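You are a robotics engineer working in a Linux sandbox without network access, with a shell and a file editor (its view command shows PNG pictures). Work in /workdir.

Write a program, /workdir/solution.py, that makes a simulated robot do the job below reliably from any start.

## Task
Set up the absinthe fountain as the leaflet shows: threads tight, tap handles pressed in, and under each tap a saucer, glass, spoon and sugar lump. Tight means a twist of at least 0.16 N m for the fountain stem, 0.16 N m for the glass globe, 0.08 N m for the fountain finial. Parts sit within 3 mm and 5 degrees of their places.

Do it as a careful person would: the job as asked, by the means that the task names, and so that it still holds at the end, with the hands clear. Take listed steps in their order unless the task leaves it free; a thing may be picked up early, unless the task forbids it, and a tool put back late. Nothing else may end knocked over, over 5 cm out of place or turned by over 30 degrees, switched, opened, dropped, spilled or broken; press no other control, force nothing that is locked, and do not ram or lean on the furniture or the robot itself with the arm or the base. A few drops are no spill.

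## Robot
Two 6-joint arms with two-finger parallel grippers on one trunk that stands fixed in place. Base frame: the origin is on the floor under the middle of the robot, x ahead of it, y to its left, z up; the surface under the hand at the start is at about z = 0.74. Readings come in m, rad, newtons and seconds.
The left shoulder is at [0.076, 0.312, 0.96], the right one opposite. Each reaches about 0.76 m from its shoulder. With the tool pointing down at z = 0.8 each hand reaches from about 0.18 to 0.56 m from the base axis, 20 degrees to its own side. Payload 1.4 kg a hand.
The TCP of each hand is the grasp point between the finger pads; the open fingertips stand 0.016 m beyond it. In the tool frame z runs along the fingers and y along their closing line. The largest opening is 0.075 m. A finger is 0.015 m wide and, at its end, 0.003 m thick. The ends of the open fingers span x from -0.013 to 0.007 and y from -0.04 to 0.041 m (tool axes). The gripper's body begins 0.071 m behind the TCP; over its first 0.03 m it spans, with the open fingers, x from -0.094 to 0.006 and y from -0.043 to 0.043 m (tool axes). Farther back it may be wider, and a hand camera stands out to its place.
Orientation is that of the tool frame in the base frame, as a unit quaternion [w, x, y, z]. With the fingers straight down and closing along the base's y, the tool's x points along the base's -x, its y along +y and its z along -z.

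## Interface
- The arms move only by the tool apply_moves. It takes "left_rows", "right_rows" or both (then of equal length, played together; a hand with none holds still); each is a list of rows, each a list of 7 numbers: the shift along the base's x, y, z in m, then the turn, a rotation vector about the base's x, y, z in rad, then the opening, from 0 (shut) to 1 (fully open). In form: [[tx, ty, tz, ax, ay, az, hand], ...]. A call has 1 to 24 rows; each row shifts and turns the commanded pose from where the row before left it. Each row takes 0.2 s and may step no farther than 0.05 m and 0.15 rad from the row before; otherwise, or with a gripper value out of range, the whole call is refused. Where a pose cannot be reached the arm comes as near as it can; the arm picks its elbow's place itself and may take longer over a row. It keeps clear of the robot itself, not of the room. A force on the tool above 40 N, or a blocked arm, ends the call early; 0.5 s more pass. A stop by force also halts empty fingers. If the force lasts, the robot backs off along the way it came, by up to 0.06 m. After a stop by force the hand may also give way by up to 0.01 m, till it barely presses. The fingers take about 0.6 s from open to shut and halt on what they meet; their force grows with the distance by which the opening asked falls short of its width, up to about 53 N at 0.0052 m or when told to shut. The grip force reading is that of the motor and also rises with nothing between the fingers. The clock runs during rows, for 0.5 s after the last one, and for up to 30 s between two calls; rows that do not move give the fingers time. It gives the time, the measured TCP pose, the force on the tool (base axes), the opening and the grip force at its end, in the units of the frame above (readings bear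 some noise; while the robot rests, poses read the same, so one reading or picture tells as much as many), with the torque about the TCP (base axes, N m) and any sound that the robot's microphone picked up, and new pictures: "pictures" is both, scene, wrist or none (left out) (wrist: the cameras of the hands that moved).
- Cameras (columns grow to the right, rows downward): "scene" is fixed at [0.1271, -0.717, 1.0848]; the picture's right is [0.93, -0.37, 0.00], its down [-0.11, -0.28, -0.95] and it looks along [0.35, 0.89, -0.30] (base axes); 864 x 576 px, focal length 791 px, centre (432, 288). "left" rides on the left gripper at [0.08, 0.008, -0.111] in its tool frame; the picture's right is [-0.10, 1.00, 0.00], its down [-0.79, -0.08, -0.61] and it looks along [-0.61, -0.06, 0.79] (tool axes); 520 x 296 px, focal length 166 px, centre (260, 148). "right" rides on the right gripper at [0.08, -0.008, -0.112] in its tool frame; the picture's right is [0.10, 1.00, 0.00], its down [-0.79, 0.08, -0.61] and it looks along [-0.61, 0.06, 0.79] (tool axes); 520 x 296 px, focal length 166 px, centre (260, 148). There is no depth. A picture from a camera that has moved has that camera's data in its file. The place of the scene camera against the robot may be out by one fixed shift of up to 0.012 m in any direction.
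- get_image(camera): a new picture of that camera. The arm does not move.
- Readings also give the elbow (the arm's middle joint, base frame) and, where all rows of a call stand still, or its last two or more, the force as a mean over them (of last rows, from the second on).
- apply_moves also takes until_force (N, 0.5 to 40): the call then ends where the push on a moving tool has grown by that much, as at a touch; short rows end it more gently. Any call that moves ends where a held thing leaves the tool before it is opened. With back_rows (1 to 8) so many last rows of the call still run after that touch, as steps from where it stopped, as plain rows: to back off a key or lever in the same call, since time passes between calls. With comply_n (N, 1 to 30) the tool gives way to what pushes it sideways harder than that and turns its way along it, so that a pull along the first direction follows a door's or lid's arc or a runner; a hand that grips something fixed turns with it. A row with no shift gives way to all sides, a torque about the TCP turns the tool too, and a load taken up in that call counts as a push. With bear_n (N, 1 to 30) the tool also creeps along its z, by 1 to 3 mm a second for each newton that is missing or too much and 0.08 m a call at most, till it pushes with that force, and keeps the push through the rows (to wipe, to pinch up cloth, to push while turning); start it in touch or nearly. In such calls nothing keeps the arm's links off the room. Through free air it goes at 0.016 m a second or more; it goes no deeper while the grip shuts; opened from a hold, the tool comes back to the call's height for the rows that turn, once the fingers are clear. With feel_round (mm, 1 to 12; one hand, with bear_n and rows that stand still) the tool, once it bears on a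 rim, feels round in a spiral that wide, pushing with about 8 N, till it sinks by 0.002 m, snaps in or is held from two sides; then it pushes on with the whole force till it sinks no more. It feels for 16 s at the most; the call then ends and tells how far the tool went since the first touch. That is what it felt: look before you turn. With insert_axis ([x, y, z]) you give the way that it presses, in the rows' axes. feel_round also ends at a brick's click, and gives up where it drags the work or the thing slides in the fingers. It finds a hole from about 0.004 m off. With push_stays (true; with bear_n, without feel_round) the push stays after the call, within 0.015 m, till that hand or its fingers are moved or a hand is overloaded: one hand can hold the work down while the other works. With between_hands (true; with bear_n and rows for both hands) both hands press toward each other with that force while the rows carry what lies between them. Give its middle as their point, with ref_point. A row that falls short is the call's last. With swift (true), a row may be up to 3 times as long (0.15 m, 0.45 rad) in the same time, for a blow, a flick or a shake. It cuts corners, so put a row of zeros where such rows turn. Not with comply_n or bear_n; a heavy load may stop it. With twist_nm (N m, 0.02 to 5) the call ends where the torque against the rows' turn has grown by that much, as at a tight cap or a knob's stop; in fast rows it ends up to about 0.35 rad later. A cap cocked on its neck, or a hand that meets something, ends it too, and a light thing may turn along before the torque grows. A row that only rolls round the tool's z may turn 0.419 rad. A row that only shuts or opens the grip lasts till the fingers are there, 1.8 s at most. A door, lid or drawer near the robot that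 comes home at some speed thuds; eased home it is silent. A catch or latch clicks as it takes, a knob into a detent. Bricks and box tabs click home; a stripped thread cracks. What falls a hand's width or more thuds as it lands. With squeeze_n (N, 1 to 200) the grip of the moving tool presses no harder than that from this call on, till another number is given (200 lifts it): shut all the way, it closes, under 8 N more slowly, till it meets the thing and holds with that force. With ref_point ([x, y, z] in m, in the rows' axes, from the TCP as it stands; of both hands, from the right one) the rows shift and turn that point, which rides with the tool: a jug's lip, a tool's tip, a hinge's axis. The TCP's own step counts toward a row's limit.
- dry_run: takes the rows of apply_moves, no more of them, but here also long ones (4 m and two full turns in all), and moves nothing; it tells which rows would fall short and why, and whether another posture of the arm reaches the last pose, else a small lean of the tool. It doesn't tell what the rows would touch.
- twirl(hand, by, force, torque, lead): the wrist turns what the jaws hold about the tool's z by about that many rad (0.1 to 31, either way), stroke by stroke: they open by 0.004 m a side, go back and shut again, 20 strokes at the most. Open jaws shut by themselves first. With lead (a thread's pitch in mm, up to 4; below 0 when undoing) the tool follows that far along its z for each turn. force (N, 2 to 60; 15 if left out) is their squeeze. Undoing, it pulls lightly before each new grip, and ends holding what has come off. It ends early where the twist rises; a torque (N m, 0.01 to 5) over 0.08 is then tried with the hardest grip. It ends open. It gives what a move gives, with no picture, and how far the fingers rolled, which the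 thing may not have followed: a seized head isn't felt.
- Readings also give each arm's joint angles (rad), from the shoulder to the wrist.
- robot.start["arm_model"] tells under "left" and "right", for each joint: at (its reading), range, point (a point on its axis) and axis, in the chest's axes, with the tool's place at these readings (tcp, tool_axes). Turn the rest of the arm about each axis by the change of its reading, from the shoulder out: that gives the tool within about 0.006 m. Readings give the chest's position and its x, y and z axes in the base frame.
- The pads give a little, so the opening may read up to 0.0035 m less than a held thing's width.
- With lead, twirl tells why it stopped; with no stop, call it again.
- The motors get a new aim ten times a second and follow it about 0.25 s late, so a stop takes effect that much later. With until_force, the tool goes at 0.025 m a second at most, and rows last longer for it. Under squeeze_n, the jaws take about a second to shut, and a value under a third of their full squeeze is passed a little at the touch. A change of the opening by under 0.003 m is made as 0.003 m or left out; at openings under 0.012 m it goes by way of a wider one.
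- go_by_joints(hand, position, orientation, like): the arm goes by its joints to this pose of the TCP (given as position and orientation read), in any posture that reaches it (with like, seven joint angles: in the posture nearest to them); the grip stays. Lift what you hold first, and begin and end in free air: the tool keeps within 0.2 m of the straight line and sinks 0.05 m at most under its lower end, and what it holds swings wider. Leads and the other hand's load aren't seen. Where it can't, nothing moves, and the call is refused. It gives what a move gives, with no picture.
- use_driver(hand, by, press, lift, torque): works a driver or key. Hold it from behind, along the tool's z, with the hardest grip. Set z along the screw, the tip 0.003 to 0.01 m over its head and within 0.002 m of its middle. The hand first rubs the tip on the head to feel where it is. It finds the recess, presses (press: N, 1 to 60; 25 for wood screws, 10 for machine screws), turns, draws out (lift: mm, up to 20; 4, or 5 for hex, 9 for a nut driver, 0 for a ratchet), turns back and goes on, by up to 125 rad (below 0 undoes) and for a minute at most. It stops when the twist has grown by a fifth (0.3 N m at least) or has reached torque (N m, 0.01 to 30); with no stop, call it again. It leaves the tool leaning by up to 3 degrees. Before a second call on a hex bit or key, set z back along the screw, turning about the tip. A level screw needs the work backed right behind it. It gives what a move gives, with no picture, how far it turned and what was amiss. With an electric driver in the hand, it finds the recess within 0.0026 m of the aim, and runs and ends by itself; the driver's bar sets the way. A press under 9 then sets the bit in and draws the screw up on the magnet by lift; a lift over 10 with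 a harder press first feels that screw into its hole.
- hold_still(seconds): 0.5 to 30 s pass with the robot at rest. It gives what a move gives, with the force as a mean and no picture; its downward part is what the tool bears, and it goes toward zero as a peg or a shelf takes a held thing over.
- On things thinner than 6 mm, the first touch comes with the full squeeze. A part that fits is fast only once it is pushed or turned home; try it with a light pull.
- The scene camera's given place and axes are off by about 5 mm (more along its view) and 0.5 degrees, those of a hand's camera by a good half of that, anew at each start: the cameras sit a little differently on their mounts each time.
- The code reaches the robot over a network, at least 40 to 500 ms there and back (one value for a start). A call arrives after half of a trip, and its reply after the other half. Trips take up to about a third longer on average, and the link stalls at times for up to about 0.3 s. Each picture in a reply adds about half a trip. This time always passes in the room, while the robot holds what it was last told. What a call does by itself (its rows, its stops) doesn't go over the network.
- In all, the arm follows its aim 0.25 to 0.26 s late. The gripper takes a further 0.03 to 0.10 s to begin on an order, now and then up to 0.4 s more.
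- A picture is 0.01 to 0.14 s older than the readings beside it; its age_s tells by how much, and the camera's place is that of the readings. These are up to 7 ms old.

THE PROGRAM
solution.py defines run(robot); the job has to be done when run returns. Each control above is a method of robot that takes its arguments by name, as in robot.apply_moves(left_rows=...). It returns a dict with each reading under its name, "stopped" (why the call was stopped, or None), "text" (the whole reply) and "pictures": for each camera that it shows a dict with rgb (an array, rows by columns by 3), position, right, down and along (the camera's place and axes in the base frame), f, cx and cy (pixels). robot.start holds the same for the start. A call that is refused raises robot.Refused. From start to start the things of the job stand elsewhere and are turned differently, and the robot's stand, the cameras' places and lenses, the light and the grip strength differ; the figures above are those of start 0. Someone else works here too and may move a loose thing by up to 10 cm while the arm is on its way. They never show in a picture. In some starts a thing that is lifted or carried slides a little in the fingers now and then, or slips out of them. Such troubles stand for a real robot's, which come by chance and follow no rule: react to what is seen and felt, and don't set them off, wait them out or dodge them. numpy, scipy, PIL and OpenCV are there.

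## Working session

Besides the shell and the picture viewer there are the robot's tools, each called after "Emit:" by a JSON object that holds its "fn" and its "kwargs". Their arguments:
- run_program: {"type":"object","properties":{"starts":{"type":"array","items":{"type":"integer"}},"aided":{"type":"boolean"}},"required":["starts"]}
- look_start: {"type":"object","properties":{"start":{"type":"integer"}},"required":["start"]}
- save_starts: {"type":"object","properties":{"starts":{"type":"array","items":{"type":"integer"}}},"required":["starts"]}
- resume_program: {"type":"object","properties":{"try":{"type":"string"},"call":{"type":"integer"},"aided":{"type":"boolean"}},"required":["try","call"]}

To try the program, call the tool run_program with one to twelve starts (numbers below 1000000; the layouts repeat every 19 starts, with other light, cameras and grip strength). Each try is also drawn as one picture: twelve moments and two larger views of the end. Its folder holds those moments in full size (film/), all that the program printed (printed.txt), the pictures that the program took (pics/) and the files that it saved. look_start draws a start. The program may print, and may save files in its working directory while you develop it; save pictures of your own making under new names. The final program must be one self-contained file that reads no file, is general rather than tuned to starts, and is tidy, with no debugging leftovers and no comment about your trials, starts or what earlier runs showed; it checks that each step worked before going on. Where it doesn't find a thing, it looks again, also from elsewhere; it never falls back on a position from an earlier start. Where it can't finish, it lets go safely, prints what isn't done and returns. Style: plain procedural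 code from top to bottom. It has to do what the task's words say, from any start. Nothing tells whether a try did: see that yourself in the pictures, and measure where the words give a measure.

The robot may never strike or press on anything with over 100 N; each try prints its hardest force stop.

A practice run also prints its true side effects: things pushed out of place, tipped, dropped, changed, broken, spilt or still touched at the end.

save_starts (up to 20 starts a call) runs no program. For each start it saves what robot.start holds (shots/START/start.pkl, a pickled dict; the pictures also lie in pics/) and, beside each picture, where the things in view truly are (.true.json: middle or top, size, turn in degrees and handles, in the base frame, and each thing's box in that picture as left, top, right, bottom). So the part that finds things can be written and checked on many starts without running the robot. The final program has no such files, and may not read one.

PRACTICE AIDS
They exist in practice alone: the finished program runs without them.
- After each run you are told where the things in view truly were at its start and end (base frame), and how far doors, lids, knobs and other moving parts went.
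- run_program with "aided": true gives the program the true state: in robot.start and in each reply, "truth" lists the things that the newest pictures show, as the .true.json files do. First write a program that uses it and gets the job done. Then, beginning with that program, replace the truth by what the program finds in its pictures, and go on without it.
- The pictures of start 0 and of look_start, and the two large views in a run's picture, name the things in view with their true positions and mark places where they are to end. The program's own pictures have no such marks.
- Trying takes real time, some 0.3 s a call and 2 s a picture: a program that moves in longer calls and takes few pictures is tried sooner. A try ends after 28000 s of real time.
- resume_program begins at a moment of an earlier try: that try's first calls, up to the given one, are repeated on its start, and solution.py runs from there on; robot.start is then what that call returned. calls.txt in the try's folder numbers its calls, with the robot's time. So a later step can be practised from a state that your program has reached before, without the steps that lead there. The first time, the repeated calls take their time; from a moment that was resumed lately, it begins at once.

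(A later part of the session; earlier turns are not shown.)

```bash
cd /workdir; cat src/parts.py src/arm.py
```

```text
GOLD, STEEL, GLASS, WHITE, WOOD, RED, BLUE, BLACK, GREY = range(9)
ALONG_X = (0, 90, 0)
FINGER_CORNERS = [(x, y, z) for z, back, thick in ((16, -9, 3), (-40, -60, 19), (-52, -94, 24), (-68, -94, 24))
                  for x in (6, back) for y in (0, thick)]
FINGERS = {side: shape(hull(np.multiply(FINGER_CORNERS, (1, side, 1)), GREY)) for side in (1, -1)}
HAND_BODY = shape(block((-94, -45, -100), (4, 45, -66), GREY), rod(32, -170, -100, GREY, at(-44)))


def hand_parts(opening):
    return [(form, at(y=500 * side * opening)) for side, form in FINGERS.items()] + [(HAND_BODY, np.eye(4))]


def tap(side):
    turn = at(turn=(0, 0, 90 - 90 * side))
    return [rod(4.9, 15, 79, GOLD, turn @ at(z=9.2, turn=ALONG_X)),
            lathe([(0, 0), (7.4, 0), (9.3, 3), (9.3, 22.4), (5.8, 22.4), (4.8, 21.4), (4.8, 8), (0, 8)], GOLD, turn @ at(86)),
            rod(3, 93, 111, GOLD, turn @ at(z=9.5, turn=ALONG_X)),
            rod(3, -1, 11, GOLD, turn @ at(111, 0, 9.2, (0, 135, 0))),
            rod(3, -11.8, 3, GOLD, turn @ at(118))]


def edgeless(piece):
    piece.links = piece.links[:0]
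    return piece


def part(*pieces, folds=0, mass=0.0, balance=None, rests=((0, 0, 0),), falls=()):
    """A kind of thing, upright as it is assembled.

    Folds counts its like turns about the upright (0: round), and balance is the height of its centre of weight in mm.
    Rests are the ways it lies on the table, each a tilt and a spin in degrees and the height of its support in mm.
    Falls are the tilts at which it may lie only after it has been dropped.
    """
    form = shape(*pieces, folds=folds, mass=mass, rests=[], usual=len(rests))
    form.weight_at = form.skin.mean(0) if balance is None else balance / 1000 * EZ
    for tilt, spin, height in [*rests, *[(tilt, 90, 0) for tilt in falls]]:
        turned = at(turn=(0, tilt, 0)) @ at(turn=(0, 0, spin))
        low = carry(turned, form.links[:, 0])[:, 2].min()
        form.rests.append(pose(p=np.r_[-carry(turned, form.centre)[:2], height / 1000 - low]) @ turned)
    return form


SHAPES = {
    "leaflet": part(block((0, -210, 0), (2, 210, 304), WHITE, at(z=1, turn=(0, 30, 0))),
                    edgeless(block((2, -210, 0), (192, 210, 1), GREY)),
                    edgeless(hull([(x, y, z) for x, z in ((4, 0), (124, 208), (192, 0)) for y in (-126, 126)], GREY)), folds=1),
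    "plinth": part(block((-175, -62.5, 0), (175, 62.5, 20), WHITE),
                   lathe([(0, 20), (3.7, 20), (3.7, 30.5), (2.9, 31.5), (2.9, 33), (0, 33)], GOLD),
                   *[lathe([(36.2, 15), (37.2, 15), (37.2, 20), (36.2, 20)], STEEL, at(x), solid=False) for x in (-118, 118)],
                   folds=2),
    "stem": part(lathe([(4.4, 0), (22.9, 0), (22.9, 5), (15.7, 10), (10.9, 18), (8.9, 30), (9.2, 50), (13.4, 70), (15.5, 90),
                        (13.3, 110), (9.9, 135), (8.5, 160), (8.3, 190), (14.4, 200), (14.4, 210), (4.2, 210), (4.2, 237), (3, 240),
                        (0, 240), (0, 14), (4.4, 14)], GOLD), mass=0.46, balance=96, rests=((0, 0, 0), (92.4, 0, 0))),
    "bar": part(lathe([(5.2, 0), (15.5, 0), (17.8, 3.5), (17.8, 15), (16.3, 18.4), (5.2, 18.4)], GOLD), *tap(1), *tap(-1),
                folds=2, mass=0.19, rests=((0, 0, 19.7),), falls=(43, 90, 180)),
    "bar stand": part(block((-60, -23.5, 0), (60, 23.5, 15.3), WOOD), rod(15.8, 15.3, 31.5, WOOD), folds=2),
    "washer": part(lathe([(5.4, 0), (15.9, 0), (15.9, 3), (5.4, 3)], RED), mass=0.003, rests=((0, 0, 16), (0, 0, 0))),
    "washer stand": part(lathe([(0, 0), (21.8, 0), (21.8, 6), (8.7, 6), (8.7, 16), (4, 16), (4, 23), (0, 23)], WOOD)),
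    "globe": part(lathe([(5, 0), (25, 0), (25, 4), (21, 7), (29, 16), (0, 16), (0, 12), (5, 12)], GOLD),
                  lathe([(30, 16), (43.5, 30), (53.5, 52), (55.5, 72), (50.5, 98), (40, 116), (31.5, 129), (33, 140), (30, 140),
                         (28, 128), (37.5, 114.5), (47.3, 97), (51.7, 72), (49.3, 53), (39.5, 32), (28, 20)], GLASS, inside_from=8),
                  mass=0.43, balance=52, rests=((0, 0, 0), (66, 0, 0)), falls=(110, 180)),
    "handle": part(lathe([(0, 0), (3.7, 0), (4.5, 1), (4.5, 13.7), (7.9, 13.7), (7.9, 17), (0, 17)], GOLD),
                   block((-10.8, -2.7, 17), (10.8, 2.7, 35), BLACK), folds=2, mass=0.015, rests=((105, 90, 0), (0, 0, 4.3))),
    "holder": part(block((-51.5, -20, 0), (51.5, 20, 18), WOOD), folds=2),
    "guard": part(lathe([(0, 0), (25, 0), (25, 3), (2.9, 4.5), (2.9, 101), (6.7, 101), (6.7, 112.6), (0, 112.6)], STEEL), mass=0.06,
                  falls=(99.5,)),
    "lid": part(lathe([(0, 0), (27.8, 0), (27.8, 7.6), (36.2, 7.6), (36.2, 15.6), (28, 21.5), (14, 26.6), (2.2, 28), (2.2, 36.6),
                       (0, 36.6)], GOLD), mass=0.14, falls=(150,)),
    "finial": part(lathe([(2.4, 0), (9.1, 0), (9.1, 3.2), (6.6, 7), (10.8, 12.2), (10.8, 22.5), (4.7, 30), (0, 33), (0, 10),
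                          (2.4, 10)], GOLD), mass=0.04, rests=((90, 0, 0), (0, 0, 0))),
    "saucer": part(lathe([(0, 0), (34.5, 0), (35.5, 5), (50, 15.6), (48.6, 17.8), (33.5, 7.5), (32.5, 4.3), (0, 4.3)], WHITE),
                   lathe([(50, 15.6), (52.3, 15.6), (52.3, 18.2), (48.6, 18.2)], BLUE), mass=0.12, falls=(180,)),
    "glass": part(lathe([(0, 0), (31, 0), (31, 2.5), (10, 7), (7.5, 12), (7.5, 27), (11, 35), (19.5, 43), (22, 55), (19.7, 65), (28, 81),
                         (34.5, 126), (32.5, 126), (25, 80), (15, 60), (0, 42)], GLASS, inside_from=12), mass=0.21, balance=58,
                  falls=(88.2, 180)),
    "spoon": part(slab([(47.5, 0), (19.7, 21), (-27.4, 21), (-42.7, 4.6), (-42.7, -4.6), (-27.4, -21), (19.7, -21)], 0, 2, STEEL),
                  slab([(-40, 4.6), (-108, 6.6), (-111.3, 3), (-111.3, -3), (-108, -6.6), (-40, -4.6)], 0, 2, STEEL),
                  folds=1, mass=0.025, rests=((0, 0, 12), (0, 0, 0))),
    "rack": part(block((40, -75, 0), (50, 75, 12), WOOD), block((-50, -75, 0), (-40, 75, 12), WOOD),
                 block((-42, -8, 0), (42, 8, 4), WOOD), folds=2),
    "sugar": part(block((-7.8, -7.8, 0), (7.8, 7.8, 16), WHITE), folds=4, mass=0.004, rests=((0, 0, 4), (0, 0, 0))),
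    "dish": part(lathe([(0, 0), (34.4, 0), (39, 7.5), (37, 8.2), (32.6, 4), (0, 4)], STEEL)),
}
SHAPES["crowned lid"] = part(*SHAPES["lid"].pieces, Bag(**{**vars(SHAPES["finial"].pieces[0]), "place": at(z=28)}), mass=0.18,
                             falls=(126,))
BALL = part(lathe([(56 * np.sin(a), 56 - 56 * np.cos(a)) for a in np.linspace(0, np.pi, 13)], GLASS), rests=((0, 0, 0), (0, 0, 13)))
KEEP_OFF = shape(block((-130, -130, -200), (130, 130, 0), GREY))
TABLE_HALF = np.array([0.25, 0.6])
TABLE = shape(block((-250, -600, -30), (250, 600, 0), GREY))
SURROUNDINGS = shape(block((-250, -1300, -300), (250, 600, 0), GREY), block((252, -1500, -300), (600, 1500, 900), GREY),
                     block((-250, -1300, 0), (250, -680, 200), GREY),
                     *[block((x, start, low), (260, end, high), GREY) for start, end in ((-1500, -520), (-40, 1500))
                       for x, low, high in ((198, 94, 126), (222, 126, 900))])
STIFFNESS = np.array([80.0, 80.0, 80.0, 10.0, 10.0, 10.0])
STICTION = np.array([2.5, 3.5, 3.5, 3.5, 3.0, 2.5]) * 1e-3
LINK_MASSES = [(1, 1.47, (0, 0, 0.132)), (2, 0.98, (0.12, 0, 0.054)), (3, 0.47, (0.06, 0, 0)),
               (4, 0.4, (0, 0, 0)), (5, 0.7, (-0.035, 0, -0.09))]
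MAX_GAP = 0.075
MAX_LAG = 0.075
MAX_BRIEF_LAG = 0.183

S = Bag(robot=None, now=None, table=None, aim={}, gap={}, sag={}, held={}, offset={}, flex={}, mount={}, things={}, fields={}, grips={},
        adrift=set(), failures=[])


class Trouble(Exception):
    """A step did not go as planned and has to be tried again."""


class Impasse(Exception):
    """A step cannot be done."""


def jacobian(hand, q, point=None):
    """Turn (first three rows) and shift of a point riding on the tool, for each joint."""
    frames, s = links(hand, q), SIDE[hand]
    point = frames[5][..., :3, 3] if point is None else point
    axes = np.stack([k * f[..., :3, i] for f, i, k in zip(frames, (2, 1, 1, 1, 2, 2), (-s, 1, 1, 1, s, -s))], -2)
    origins = np.stack([frames[k][..., :3, 3] for k in (0, 1, 2, 3, 4, 4)], -2)
    return np.swapaxes(np.concatenate([axes, np.cross(axes, point[..., None, :] - origins)], -1), -1, -2)


def own_torque(hand, q):
    frames, torque = links(hand, q), np.zeros(np.shape(q))
    for k, mass, centre in LINK_MASSES:
        torque[..., :k + 1] -= 9.81 * mass * jacobian(hand, q, carry(frames[k], np.array(centre, float)))[..., 5, :k + 1]
    return torque


def weight_torque(hand, q, form, places):
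    return -9.81 * form.mass * jacobian(hand, q, carry(places, form.weight_at))[..., 5, :]


def load_torque(hand, q):
    held = S.held[hand]
    return weight_torque(hand, q, held.shape, fk(hand, q) @ held.in_hand) if held else np.zeros(np.shape(q))


def told_joints(hand, q, torque):
    """The joint command at which the true angles are q, under outside torques."""
    return q - S.offset[hand] - S.flex[hand] * (own_torque(hand, q - S.offset[hand]) + torque) - torque / STIFFNESS


def read_joints(hand):
    q = np.array(S.now[hand + "_joint angles"])[JOINTS]
    J = jacobian(hand, q)[3:]
    return q + J.T @ np.linalg.solve(J @ J.T + 0.05 * np.eye(3), S.now[hand + "_position"] - fk(hand, q)[:3, 3])


def borne_torque(hand):
    """The torques that bend an arm now: its own weight, and what holds the joints off their command."""
    q = read_joints(hand)
    return own_torque(hand, q) + STIFFNESS * (q - aimed(hand))


def joints(hand):
    return read_joints(hand) + S.offset[hand] + S.flex[hand] * borne_torque(hand)


def tool(hand):
    return fk(hand, joints(hand))


def gap(hand):
    return S.now[hand + "_finger_gap"]


def call(name, **arguments):
    S.now = getattr(S.robot, name)(**arguments)
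    return S.now


def motor_aim(hand, q, push=0.0, point=None):
    """The joint command that holds the true joint angles q against the load, and pushes down at a point."""
    return told_joints(hand, q, load_torque(hand, q) + push * jacobian(hand, q, point)[..., 5, :]) + S.sag[hand]


def most_push(hand, q, push, point, lag=MAX_LAG):
    """As much of a downward push as an arm can give before it is so far off its command that it counts as blocked."""
    pushes, q = push * np.linspace(0, 1, 21), np.atleast_2d(q)
    lags = norm(fk(hand, motor_aim(hand, q, pushes[:, None, None], point))[..., :3, 3] - fk(hand, q)[:, :3, 3], axis=-1).max(1)
    return pushes[(lags < lag) | (lags == lags.min())][-1]


def rows_to(hand, aims, gaps):
    """Rows that lead to joint commands, rounded as the robot rounds them, and the commanded pose after them."""
    T, rows = S.aim[hand], []
    for goal, opening in zip(fk(hand, np.clip(aims, Q_LOW + 0.02, Q_HIGH - 0.02)), np.broadcast_to(gaps, len(aims))):
        shift, turn = np.round([goal[:3, 3] - T[:3, 3], rotvec(goal[:3, :3] @ T[:3, :3].T)], 4)
        rows.append([*shift, *turn, np.clip(opening / MAX_GAP, 0, 1)])
        T = pose(rot(turn) @ T[:3, :3], T[:3, 3] + shift)
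    return np.array(rows).tolist(), T


def let_go(thing):
    thing.pose, thing.since = tool(thing.hand) @ thing.in_hand, S.now["clock"]
    S.held[thing.hand] = thing.hand = None


def lose(thing, why):
    thing.lost, thing.absent = True, bool(thing.hand)
    if thing.hand:
        let_go(thing)
    raise Trouble(f"the {thing.name} {why}")


def send(hand, aims, gaps=None, **options):
    """Plays a list of joint commands, one for each row; tells why it stopped early, if it did."""
    gaps = S.gap[hand] if gaps is None else np.asarray(gaps, float)
    rows, T = rows_to(hand, np.atleast_2d(aims), gaps)
    call("apply_moves", **{hand + "_rows": rows}, pictures="none", **options)
    S.aim[hand], S.gap[hand] = T, float(np.ravel(gaps)[-1])
    stopped, held = S.now["stopped"] or "fell short" * ("short" in S.now["text"]), S.held[hand]
    if stopped:
        q, hanging = read_joints(hand), np.clip(-S.now[hand + "_force"][2] / (9.81 * held.shape.mass), 0, 1) if held else 0
        S.aim[hand], S.sag[hand] = fk(hand, q - hanging * load_torque(hand, q) / STIFFNESS), np.zeros(6)
        S.adrift.add(hand)
    if held and ("left the tool" in stopped or gap(hand) < min(0.4 * held.grip.width, 0.004)):
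        lose(held, "slipped out of the fingers")
    return stopped


def find_aim(hand):
    """A stop resets an arm's command; in free air that command can be told from where the arm hangs."""
    if hand in S.adrift:
        q = read_joints(hand)
        S.aim[hand] = fk(hand, q - load_torque(hand, q) / STIFFNESS)
        S.adrift.remove(hand)


def held_back(hand, point):
    """How far a point on the tool is kept from where the command and the load would put it."""
    q = read_joints(hand)
    return jacobian(hand, q, carry(fk(hand, q), point))[3:] @ (aimed(hand) + load_torque(hand, q) / STIFFNESS - q)


def aimed(hand):
    return ik(hand, S.aim[hand])[0]


def follow(hand, path, speed=1.0, push=0.0, point=None):
    """Moves through true joint angles, easing in and out; speed 1 is about 0.17 m a second."""
    path = np.concatenate([aimed(hand)[None], motor_aim(hand, np.atleast_2d(path), push and most_push(hand, path, push, point), point)])
    fine = np.concatenate([np.linspace(a, b, 12, endpoint=False) for a, b in zip(path, path[1:])] + [path[-1:]])
    T = fk(hand, fine)
    turn = np.linalg.norm(rotvec(T[1:, :3, :3] @ np.swapaxes(T[:-1, :3, :3], 1, 2)), axis=1)
    cost = np.maximum(np.linalg.norm(np.diff(T[:, :3, 3], axis=0), axis=1) / 0.034, turn / 0.135)
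    far = np.r_[0, np.cumsum(np.maximum(cost, np.abs(np.diff(fine, axis=0)).max(1) / 0.16) + 1e-9)] / speed
    legs = int(np.ceil(far[-1] / 21))
    for leg in range(legs):
        count = int(np.ceil(far[-1] / legs)) + 2
        pace = np.minimum(1, np.minimum(np.arange(1, count + 1), np.arange(count, 0, -1)) / 2.5)
        at = (leg + np.cumsum(pace) / pace.sum()) * far[-1] / legs
        aims = np.stack([np.interp(at, far, fine[:, j]) for j in range(6)], 1)
        step = np.diff(np.r_[aimed(hand)[None], aims], axis=0)
        stopped = send(hand, aims + STICTION * np.tanh(np.cumsum(step[::-1], 0)[::-1] / 0.004) * (speed < 0.6))
        if stopped:
            return stopped
    return None


def nudge(hand, goal, point, step):
    """Adds a step to the joint command, and with it what a point that rides on the tool still lacks of its place at the goal."""
    q = joints(hand)
    here = carry(fk(hand, q), point)
    J = jacobian(hand, q, here)[3:]
    lack = carry(fk(hand, goal), point) - here - J @ step
    step = step + np.r_[np.linalg.solve(J[:, :3].T @ J[:, :3] + 0.002 * np.eye(3), 0.9 * J[:, :3].T @ lack), 0, 0, 0]
    send(hand, [aimed(hand) + np.clip(step, -0.04, 0.04)] * 2)


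def settle(hand, goal, point=np.zeros(3), tolerance=0.0008, tries=7):
    """Brings a point that rides on the tool precisely to where it is at the goal's true joint angles; gives up if something is in the way."""
    for turn in range(tries):
        q = joints(hand)
        miss, step = carry(fk(hand, goal), point) - carry(fk(hand, q), point), (goal - q) * (np.abs(goal - q) > 0.012)
        if norm(miss) < tolerance * (1 + turn / 10) and np.abs(step).max() < 0.025:
            break
        if held_back(hand, point) @ unit(miss) > 0.011:
            log("  settle blocked", miss * 1000, held_back(hand, point) * 1000, felt(hand))  # dev
            follow(hand, q, 0.25)
            return False
        nudge(hand, goal, point, step)
    S.sag[hand] = S.sag[hand] + aimed(hand) - motor_aim(hand, goal)
    return True
```

```bash
cd /workdir; cat src/calib.py src/sight.py
```

```text
CAMERA_AXES = [[-0.0976, 0.9952, 0.0], [-0.7868, -0.0772, -0.6123], [-0.6094, -0.0598, 0.7906]]
CAMERA_PLACE = (0.080, 0.0079, -0.1115)
USUAL_FLEX = rad([0.0, 0.042, 0.025, 0.32, 0.62, 0.35])


def nominal_mount(hand):
    s = SIDE[hand]
    u, _, vt = np.linalg.svd(np.array(CAMERA_AXES).T * [[s, 1, 1], [1, s, s], [s, 1, 1]])
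    return pose(u @ vt, np.multiply(CAMERA_PLACE, (1, s, 1)))


def snap(hand):
    """A new picture of a hand's camera, with all that is needed to place it."""
    picture = S.robot.get_image(camera=hand)["pictures"][hand]
    view = Bag(hand=hand, rgb=np.asarray(picture["rgb"], np.uint8), f=picture["f"], read=read_joints(hand), gap=gap(hand),
               centre=np.array([picture["cx"], picture["cy"]]) - 0.5, torque=borne_torque(hand),
               time=S.now["clock"], gaps={h: gap(h) for h in HANDS}, facing=read_joints(other(hand)),
               facing_torque=borne_torque(other(hand)))
    place_view(view)
    prepare(view)
    return view


def place_view(view, play=0.0):
    view.q = view.read + S.offset[view.hand] + S.flex[view.hand] * view.torque + play
    view.tool = fk(view.hand, view.q)
    view.pose = view.tool @ S.mount[view.hand]
    partner = other(view.hand)
    q = view.facing + S.offset[partner] + S.flex[partner] * view.facing_torque
    view.tools = {view.hand: view.tool, partner: fk(partner, q)}
    view.arm = np.c_[arm_balls(partner, q, 0), RADII][np.r_[:ARM_COUNT, -7:0]]


def project(view, points):
    """Pixels and depths of points in the base frame."""
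    local = (points - view.pose[:3, 3]) @ view.pose[:3, :3]
    return local[..., :2] / np.maximum(local[..., 2:], 1e-3) * view.f + view.centre, local[..., 2]


def camera_rays(view, pixels):
    return unit(np.concatenate([(pixels - view.centre) / view.f, np.ones(np.shape(pixels)[:-1] + (1,))], -1))


def describe(view):
    grey = (255 * (cv2.cvtColor(view.rgb, cv2.COLOR_RGB2GRAY) / 255) ** 0.7).astype(np.uint8)
    sift = cv2.SIFT_create(900, contrastThreshold=0.015, enable_precise_upscale=True)
    spots, looks = sift.detectAndCompute(grey, cv2.erode(1 - view.mask, np.ones((9, 9))))
    view.spots = camera_rays(view, np.array([k.pt for k in spots]))
    view.sizes = np.array([k.size for k in spots])
    view.looks = np.sqrt(looks / looks.sum(1, keepdims=True))


def match_views(views):
    """Pairs of like spots, as rows of view, spot, view, spot."""
    pairs = []
    for i, a in enumerate(views):
        for j, b in enumerate(views[:i]):
            likeness = a.looks @ b.looks.T
            best = likeness.argmax(1)
            top = np.partition(likeness, -2, 1)[:, -2:]
            ia = np.nonzero((1 - top[:, 1] < 0.62 * (1 - top[:, 0])) & (likeness.argmax(0)[best] == np.arange(len(best))))[0]
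            pairs.append(np.c_[np.full(len(ia), i), ia, np.full(len(ia), j), best[ia]])
    return np.concatenate(pairs)


def ray_miss(a, b, base):
    return (np.cross(a, b) * base).sum(1) / np.sqrt((np.cross(base, a) ** 2 + np.cross(base, b) ** 2).sum(1) + 1e-7)


def calibrate(views, pairs, mount_terms=None):
    """Finds joint offsets, joint flex and camera mounts that make the rays of matched spots meet."""
    count = len(views)
    first = np.cumsum([0] + [len(v.spots) for v in views])
    spots, sizes = np.concatenate([v.spots for v in views]), np.concatenate([v.sizes for v in views])
    ia, ib = first[pairs[:, 0]] + pairs[:, 1], first[pairs[:, 2]] + pairs[:, 3]
    uses = np.bincount(np.r_[ia, ib])
    noise = (0.25 + 0.035 * (sizes[ia] + sizes[ib])) / views[0].f * np.sqrt(spots[ia, 2] * spots[ib, 2])
    spread = np.r_[np.tile(np.r_[rad([2.0, 0.3, 0.3, 3, 3, 3]), 0.2 * USUAL_FLEX + 1e-6, [rad(0.3)] * 3, 0.003, 0.003, 0.005], 2),
                   np.tile(rad([0.04, 0.04, 0.05, 0.08, 0.08, 0.08]), count)]
    x = np.zeros(len(spread))
    for k, hand in enumerate(HANDS):
        change = inv(nominal_mount(hand)) @ S.mount[hand]
        x[18 * k:18 * k + 18] = np.r_[S.offset[hand], S.flex[hand] - USUAL_FLEX, rotvec(change[:3, :3]), change[:3, 3]]
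    for tolerance in [40, 30, 20, 15, 10, 7, 5, 4, 3, 2, 2, 2, 2, 2, 0]:
        for k, hand in enumerate(HANDS):
            own = x[18 * k:18 * k + 18]
            S.offset[hand], S.flex[hand] = own[:6].copy(), USUAL_FLEX + own[6:12]
            S.mount[hand] = nominal_mount(hand) @ pose(rot(own[12:15]), own[15:])
        chain = np.zeros((count, 6, len(x)))
        for i, v in enumerate(views):
            place_view(v, x[36 + 6 * i:42 + 6 * i])
            J, k = jacobian(v.hand, v.q, v.pose[:3, 3]), 18 * HANDS.index(v.hand)
            chain[i, :, k:k + 18] = np.c_[J, J * v.torque, np.kron(np.eye(2), v.pose[:3, :3])]
            chain[i, :, 36 + 6 * i:42 + 6 * i] = J
        poses = np.array([v.pose for v in views])
        a = np.einsum("nij,nj->ni", poses[pairs[:, 0], :3, :3], spots[ia])
        b = np.einsum("nij,nj->ni", poses[pairs[:, 2], :3, :3], spots[ib])
        base = poses[pairs[:, 0], :3, 3] - poses[pairs[:, 2], :3, 3]
        miss = ray_miss(a, b, base)
        if tolerance == 0:
            break
        shifts = np.stack([ray_miss(a, b, base + 1e-6 * e) - miss for e in np.eye(3)], 1) * 1e6
        turns_a = np.stack([ray_miss(a + 1e-6 * np.cross(e, a), b, base) - miss for e in np.eye(3)], 1) * 1e6
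        turns_b = -turns_a - np.cross(base, shifts)
        weight = 1 / (1 + (miss / noise / tolerance) ** 2) / noise / np.sqrt((uses[ia] + uses[ib]) / 2) / max(1, tolerance / 6)
        columns = np.c_[6 * pairs[:, :1] + np.arange(6), 6 * pairs[:, 2:3] + np.arange(6)]
        J = sparse.csr_matrix(((np.c_[turns_a, shifts, turns_b, -shifts] * weight[:, None]).ravel(), columns.ravel(),
                               12 * np.arange(len(miss) + 1)), shape=(len(miss), 6 * count))
        chain = chain.reshape(6 * count, -1)
        H = chain.T @ (J.T @ J).toarray() @ chain + np.diag(spread ** -2.0)
        g = chain.T @ (J.T @ (miss * weight)) + x / spread ** 2
        for k, hand in enumerate(HANDS):
            if mount_terms:
                span = slice(18 * k + 12, 18 * k + 18)
                information, measured = mount_terms[hand]
                H[span, span] += information
                g[span] += information @ (x[span] - measured)
        x -= np.linalg.solve(H, g)
    S.calibration = Bag(x=x, doubt=np.linalg.inv(H)[:36, :36])
    return np.abs(miss) < 2.5 * noise
THIRDS = np.full(3, 1 / 3, np.float32)
SWELLING = (1.2, 0.45)


def ramp(x, low, high):
    return np.clip((x - low) / (high - low), 0, 1)


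def lookup(image, pixels):
    pixels = np.float32(pixels)
    return cv2.remap(image, pixels[..., 0], pixels[..., 1], cv2.INTER_LINEAR, borderMode=cv2.BORDER_REPLICATE)


def tints(view, rgb):
    """Warmth and yellow-green of colours, whatever their brightness and the camera's cast."""
    red, green, blue = (rgb[..., k] * view.balance[k] for k in range(3))
    total = red + green + blue + 30
    return (red - blue) / total, (green - (red + blue) / 2) / total, total / 3 - 10


def likeness(view, rgb, material):
    """How well colours suit a material, from 0 to 1."""
    warm, green, light = tints(view, rgb)
    if material == GOLD:
        return np.maximum(ramp(warm, 0.08, 0.2) * ramp(green, -0.002, 0.025), ramp(light, 190, 220) * ramp(green, 0.008, 0.025))
    if material == WOOD:
        return ramp(warm, 0.07, 0.14) * ramp(green, 0.025, 0.005) * ramp(green, -0.1, -0.06)
    if material == RED:
        return ramp(green, -0.06, -0.12) * ramp(warm, 0.08, 0.18)
    if material == BLUE:
        return ramp(warm, -0.08, -0.18)
    if material == BLACK:
        return ramp(light, 0.8 * view.level, 0.5 * view.level)
    return ramp(light, 1.2 * view.level, 1.8 * view.level) * ramp(np.abs(warm), 0.14, 0.08)


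def prepare(view):
    """Measures a picture's colour cast, the brightness of its greys and its grain."""
    rgb = np.float32(view.rgb[::3, ::3]).reshape(-1, 3)
    light = rgb.mean(1)
    grey = rgb[(np.ptp(rgb, axis=1) < 0.35 * light) & (light > 25) & (light < 235)]
    ratio = np.median(grey / grey.mean(1, keepdims=True), 0) if len(grey) > 100 else np.ones(3)
    view.mask, view.balance = hand_mask(view), np.float32(1 / ratio)
    view.level = float(np.clip(np.percentile(light, 45), 45, 110))
    view.grain = float(np.median(np.abs(np.diff(np.float32(view.rgb[::4, :, 1]), 2, axis=1)))) / 1.65 + 0.5


def place_in(view, thing):
    return thing.pose if thing.hand is None else view.tools[thing.hand] @ thing.in_hand


def behind_hand(view, points):
    return lookup(view.mask, project(view, np.atleast_2d(points))[0][None])[0] > 0


def screens_before(view, centre, size, skip=()):
    """The pieces of the hands and the known things that may hide something round a point."""
    way = view.pose[:3, 3] - centre
    items = [(t.shape, place_in(view, t), 0.0006) for t in S.things.values() if t.name not in skip and t.since <= view.time and not t.absent]
    items += [(form, view.tools[hand] @ place, -0.0008) for hand in HANDS for form, place in hand_parts(view.gaps[hand])]
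    screens = [screen for item in items for screen in opaque(*item)]
    frames, boxes = np.array([frame for _, frame, _ in screens]), np.array([piece.box for piece, _, _ in screens])
    share = np.linspace(0, 0.95, 20)[:, None]
    line = carry(inv(frames), centre + share * way)
    away = norm(np.maximum(np.maximum(boxes[:, :1] - line, line - boxes[:, 1:]), 0), axis=-1)
    return [screen for screen, near in zip(screens, (away < (1 - share.T) * size + norm(way) / 40).any(1)) if near]


def behind_arm(view, points):
    balls, rays = view.arm[:, :3] - view.pose[:3, 3], points - view.pose[:3, 3]
    along, length = balls @ rays.T, rays ** 2 @ np.ones(3)
    nearest = np.clip(along / length, 0, 1)
    return (nearest * (nearest * length - 2 * along) < (view.arm[:, 3] ** 2 - balls ** 2 @ np.ones(3))[:, None]).any(0)


def in_picture(view, pixels, depth, border=3):
    return (depth > 0.02) & (np.abs(pixels[..., 0] - view.centre[0]) < view.centre[0] - border) & (
        np.abs(pixels[..., 1] - view.centre[1]) < view.centre[1] - border)


def edges_in(view, form, place, screens=(), most=200):
    """The edges of a shape that a picture should show."""
    points, normals, materials, outline = contour(form, place, view.pose[:3, 3])
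    pixels, depth = project(view, points)
    kept = np.nonzero(in_picture(view, pixels, depth))[0]
    spacing = 1.6
    kept = kept[thinned(pixels[kept], spacing)]
    if len(kept) > 1.5 * most:
        kept = kept[thinned(pixels[kept], spacing * len(kept) / most / 1.2)]
    kept = kept[~blocked(opaque(form, place) + list(screens), points[kept], view.pose[:3, 3]) & ~behind_arm(view, points[kept])]
    across = unit((normals[kept] @ view.pose[:3, :3])[:, :2])
    return Bag(points=points[kept], normals=normals[kept], pixels=pixels[kept], depth=depth[kept], across=across,
               materials=materials[kept], outline=outline[kept])


def edge_profiles(view, edges, reach):
    """How strongly the picture shows each edge at offsets across it, in half pixels from -reach to reach."""
    offsets = np.arange(-2 * reach - 3, 2 * reach + 4) / 2
    line = edges.pixels[:, None] + offsets[:, None] * edges.across[:, None]
    along = edges.across[:, None, ::-1] * (0.9, -0.9)
    image = view.rgb
    left, middle, right = (np.float32(lookup(image, line + k * along)) for k in (-1, 0, 1))
    colours = (left + middle + right) / 3
    step = colours[:, 4:-2] - colours[:, 2:-4]
    change = np.sqrt(np.maximum(3 * step ** 2 @ THIRDS - 2 * (step @ THIRDS) ** 2, 0))
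    sideways = np.sqrt((right - left)[:, 3:-3] ** 2 @ THIRDS) / 1.8
    floor = view.grain + 0.045 * (colours[:, 3:-3] @ THIRDS + 20)
    strength = change ** 2 / (change ** 2 + floor ** 2 + 2 * sideways ** 2)
    cue = np.full(strength.shape, 0.3)
    for material in (GOLD, WOOD, RED, BLUE, WHITE):
        rows = (edges.materials == material) & edges.outline
        if rows.any():
            like = likeness(view, colours[rows], material)
            cue[rows] = np.clip(like[:, :-6] - like[:, 6:], 0.3 if material == WHITE else -0.4, 1)
    return strength * (0.45 + 0.55 * cue), change


def glass_profiles(edges, rows, strength, scale):
    """Glass shows as a band of many edges that stops at its outline; tells how clearly it stops at each offset, along a stretch of outline."""
    spread, inward, outward = np.hypot(0.002 * scale * np.array([0.7, 0.3, 1.8]), (0.8, 0, 2))
    smooth = ndimage.gaussian_filter1d(strength[rows], spread, mode="nearest")
    inner, outer = (ndimage.shift(smooth, (0, shift), order=1, mode="nearest") for shift in (inward, -outward))
    points, across = edges.points[rows], edges.across[rows]
    near = np.exp(-0.5 * (norm(points - points[:, None], axis=2) / 0.015) ** 2) * np.maximum(across @ across.T, 0) ** 4
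    return 3.6 * np.maximum(near @ (inner - 1.2 * outer) / (near.sum(1, keepdims=True) + 1), 0)


def peaks_of(strength, change):
    """Keeps the strengths only where the change is at its steepest, and tells the offsets of those places."""
    before, here, after = change[:, :-2], change[:, 1:-1], change[:, 2:]
    shift = np.clip((after - before) / np.maximum(2 * (2 * here - before - after), 1e-6), -0.5, 0.5)
    offsets = (np.arange(here.shape[1]) - (here.shape[1] - 1) / 2 + shift) / 2
    return strength[:, 1:-1] * ((here >= before) & (here > after)) * np.sqrt(np.sqrt(here / (here.max(1, keepdims=True) + 1e-6))), offsets


def edge_slopes(view, edges, place):
    """Pixels that each edge moves across itself for a turn about, and a shift along, the shape's own axes."""
    R = view.pose[:3, :3]
    pull = np.c_[edges.across, -((edges.pixels - view.centre) / view.f * edges.across).sum(1)] @ R.T * (view.f / edges.depth)[:, None]
    return np.c_[np.cross(edges.points - place[:3, 3], pull) @ place[:3, :3], pull @ place[:3, :3]]


def guess(form, place, spread, skip=(), hand=None):
    """A shape's supposed place, in the base frame or a hand's tool frame; spread is its covariance in the shape's own axes."""
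    return Bag(form=form, start=place, place=place, prior=np.linalg.inv(spread), skip=skip, hand=hand)


def edge_misses(view, form, place, screens, width, flaws=np.zeros(4)):
    """How far each edge lies from the likeliest edge of the picture near it, with its weight, and how well the picture bears it out.

    The picture's flaws, in pixels, are a shift and a swelling of glass and of other outlines.
    """
    edges = edges_in(view, form, place, screens)
    if len(edges.points) < 8:
        return None
    scale = view.f / np.median(edges.depth)
    sigma = np.hypot(width * scale, 0.7)
    glassy = edges.materials == GLASS
    slopes = np.c_[edge_slopes(view, edges, place), edges.across, glassy, edges.outline & ~glassy]
    edges.pixels = edges.pixels + flaws[:2] + (slopes[:, -2:] @ flaws[2:])[:, None] * edges.across
    strength, change = edge_profiles(view, edges, int(min(2.2 * sigma + 2, 24) + 0.004 * scale * glassy.any()))
    if glassy.any():
        strength[glassy] = change[glassy] = glass_profiles(edges, glassy, strength, scale)
    strength, offsets = peaks_of(strength, change)
    weights = strength * np.exp(-0.5 * (offsets / sigma) ** 2)
    best = np.arange(len(weights)), weights.argmax(1)
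    trust = np.where(glassy, 0.6 / max(3, glassy.sum() / 25), 1 / max(3, (~glassy).sum() / 25))
    weight = trust * weights[best] ** 2 / (weights.sum(1) + 0.05) / (0.3 + 0.15 * sigma + 0.0002 * scale) ** 2
    support = np.average((strength * np.exp(-0.5 * (offsets / np.hypot(0.8, 0.0005 * scale)) ** 2)).max(1), weights=1 - 0.7 * glassy)
    return Bag(slopes=slopes, miss=offsets[best], weight=weight, support=support, scale=scale)


def fit(guesses, views, ranges=(0.004, 0.002, 0.001, 0.0005, 0.0003), shake=0.0006):
    """Fits the places of shapes to the edges in pictures, together with each picture's flaws; shake is how far (m) a picture may be shifted."""
    size, holders = 6 * len(guesses), [item.hand for item in guesses]
    flaws = np.zeros((len(views), 2 + 2 * len(guesses)))
    for item in guesses:
        item.frames = [np.eye(4) if item.hand is None else view.tools[item.hand] for view in views]
        item.screens = [screens_before(view, carry(frame @ item.start, item.form.centre), item.form.size + 0.01, item.skip)
                        for view, frame in zip(views, item.frames)]
    for width in ranges:
        H, g, answers = linalg.block_diag(*[item.prior for item in guesses]), [], []
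        for item in guesses:
            moved = inv(item.start) @ item.place
            g = np.r_[g, -item.prior @ np.r_[rotvec(moved[:3, :3]), moved[:3, 3]]]
            item.each, item.counts = np.zeros((2, len(views)))
        for v, view in enumerate(views):
            rows, shaky = np.zeros((0, size + flaws.shape[1] + 1)), 0.15
            for k, item in enumerate(guesses):
                own = np.r_[0, 1, 2 * k + 2, 2 * k + 3]
                seen = edge_misses(view, item.form, item.frames[v] @ item.place, item.screens[v], width, flaws[v, own])
                if seen:
                    new = np.zeros((len(seen.miss), rows.shape[1]))
                    new[:, np.r_[6 * k:6 * k + 6, size + own, -1]] = np.c_[seen.slopes, seen.miss] * np.sqrt(seen.weight)[:, None]
                    rows, item.each[v], item.counts[v] = np.r_[rows, new], seen.support, len(seen.miss)
                    shaky = shaky if view.hand in holders else np.hypot(0.3, shake * seen.scale)
            A, prior = rows.T @ rows, np.r_[shaky, shaky, np.tile(SWELLING, len(guesses))] ** -2
            answers.append(np.linalg.solve(A[size:-1, size:-1] + np.diag(prior), np.c_[A[size:-1, :size], A[size:-1, -1] - prior * flaws[v]]))
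            H, g = H + A[:size, :size] - A[:size, size:-1] @ answers[-1][:, :-1], g + A[:size, -1] - A[:size, size:-1] @ answers[-1][:, -1]
        steps = np.linalg.solve(H, g)
        flaws += np.reshape([answer @ np.r_[-steps, 1] for answer in answers], flaws.shape)
        for item, step in zip(guesses, steps.reshape(-1, 6)):
            item.place = item.place @ pose(rot(step[:3]), step[3:])
    for k, item in enumerate(guesses):
        weights = np.sqrt(np.minimum(item.counts, 100))
        item.spread, item.support = np.linalg.inv(H)[6 * k:6 * k + 6, 6 * k:6 * k + 6], float(item.each @ weights / (weights.sum() + 1e-9))
        item.times, item.flaws = np.array([view.time for view in views]), flaws
    return guesses[0]


def doubt(place, shift, lift, tilt, turn, up=EZ):
    """A covariance in a shape's own axes, from spreads (m, rad) across and about the upright."""
    axis = place[:3, :3].T @ up
    along = np.outer(axis, axis)
    result = np.zeros((6, 6))
    result[:3, :3] = turn ** 2 * along + tilt ** 2 * (np.eye(3) - along)
    result[3:, 3:] = lift ** 2 * along + shift ** 2 * (np.eye(3) - along)
    return result
```

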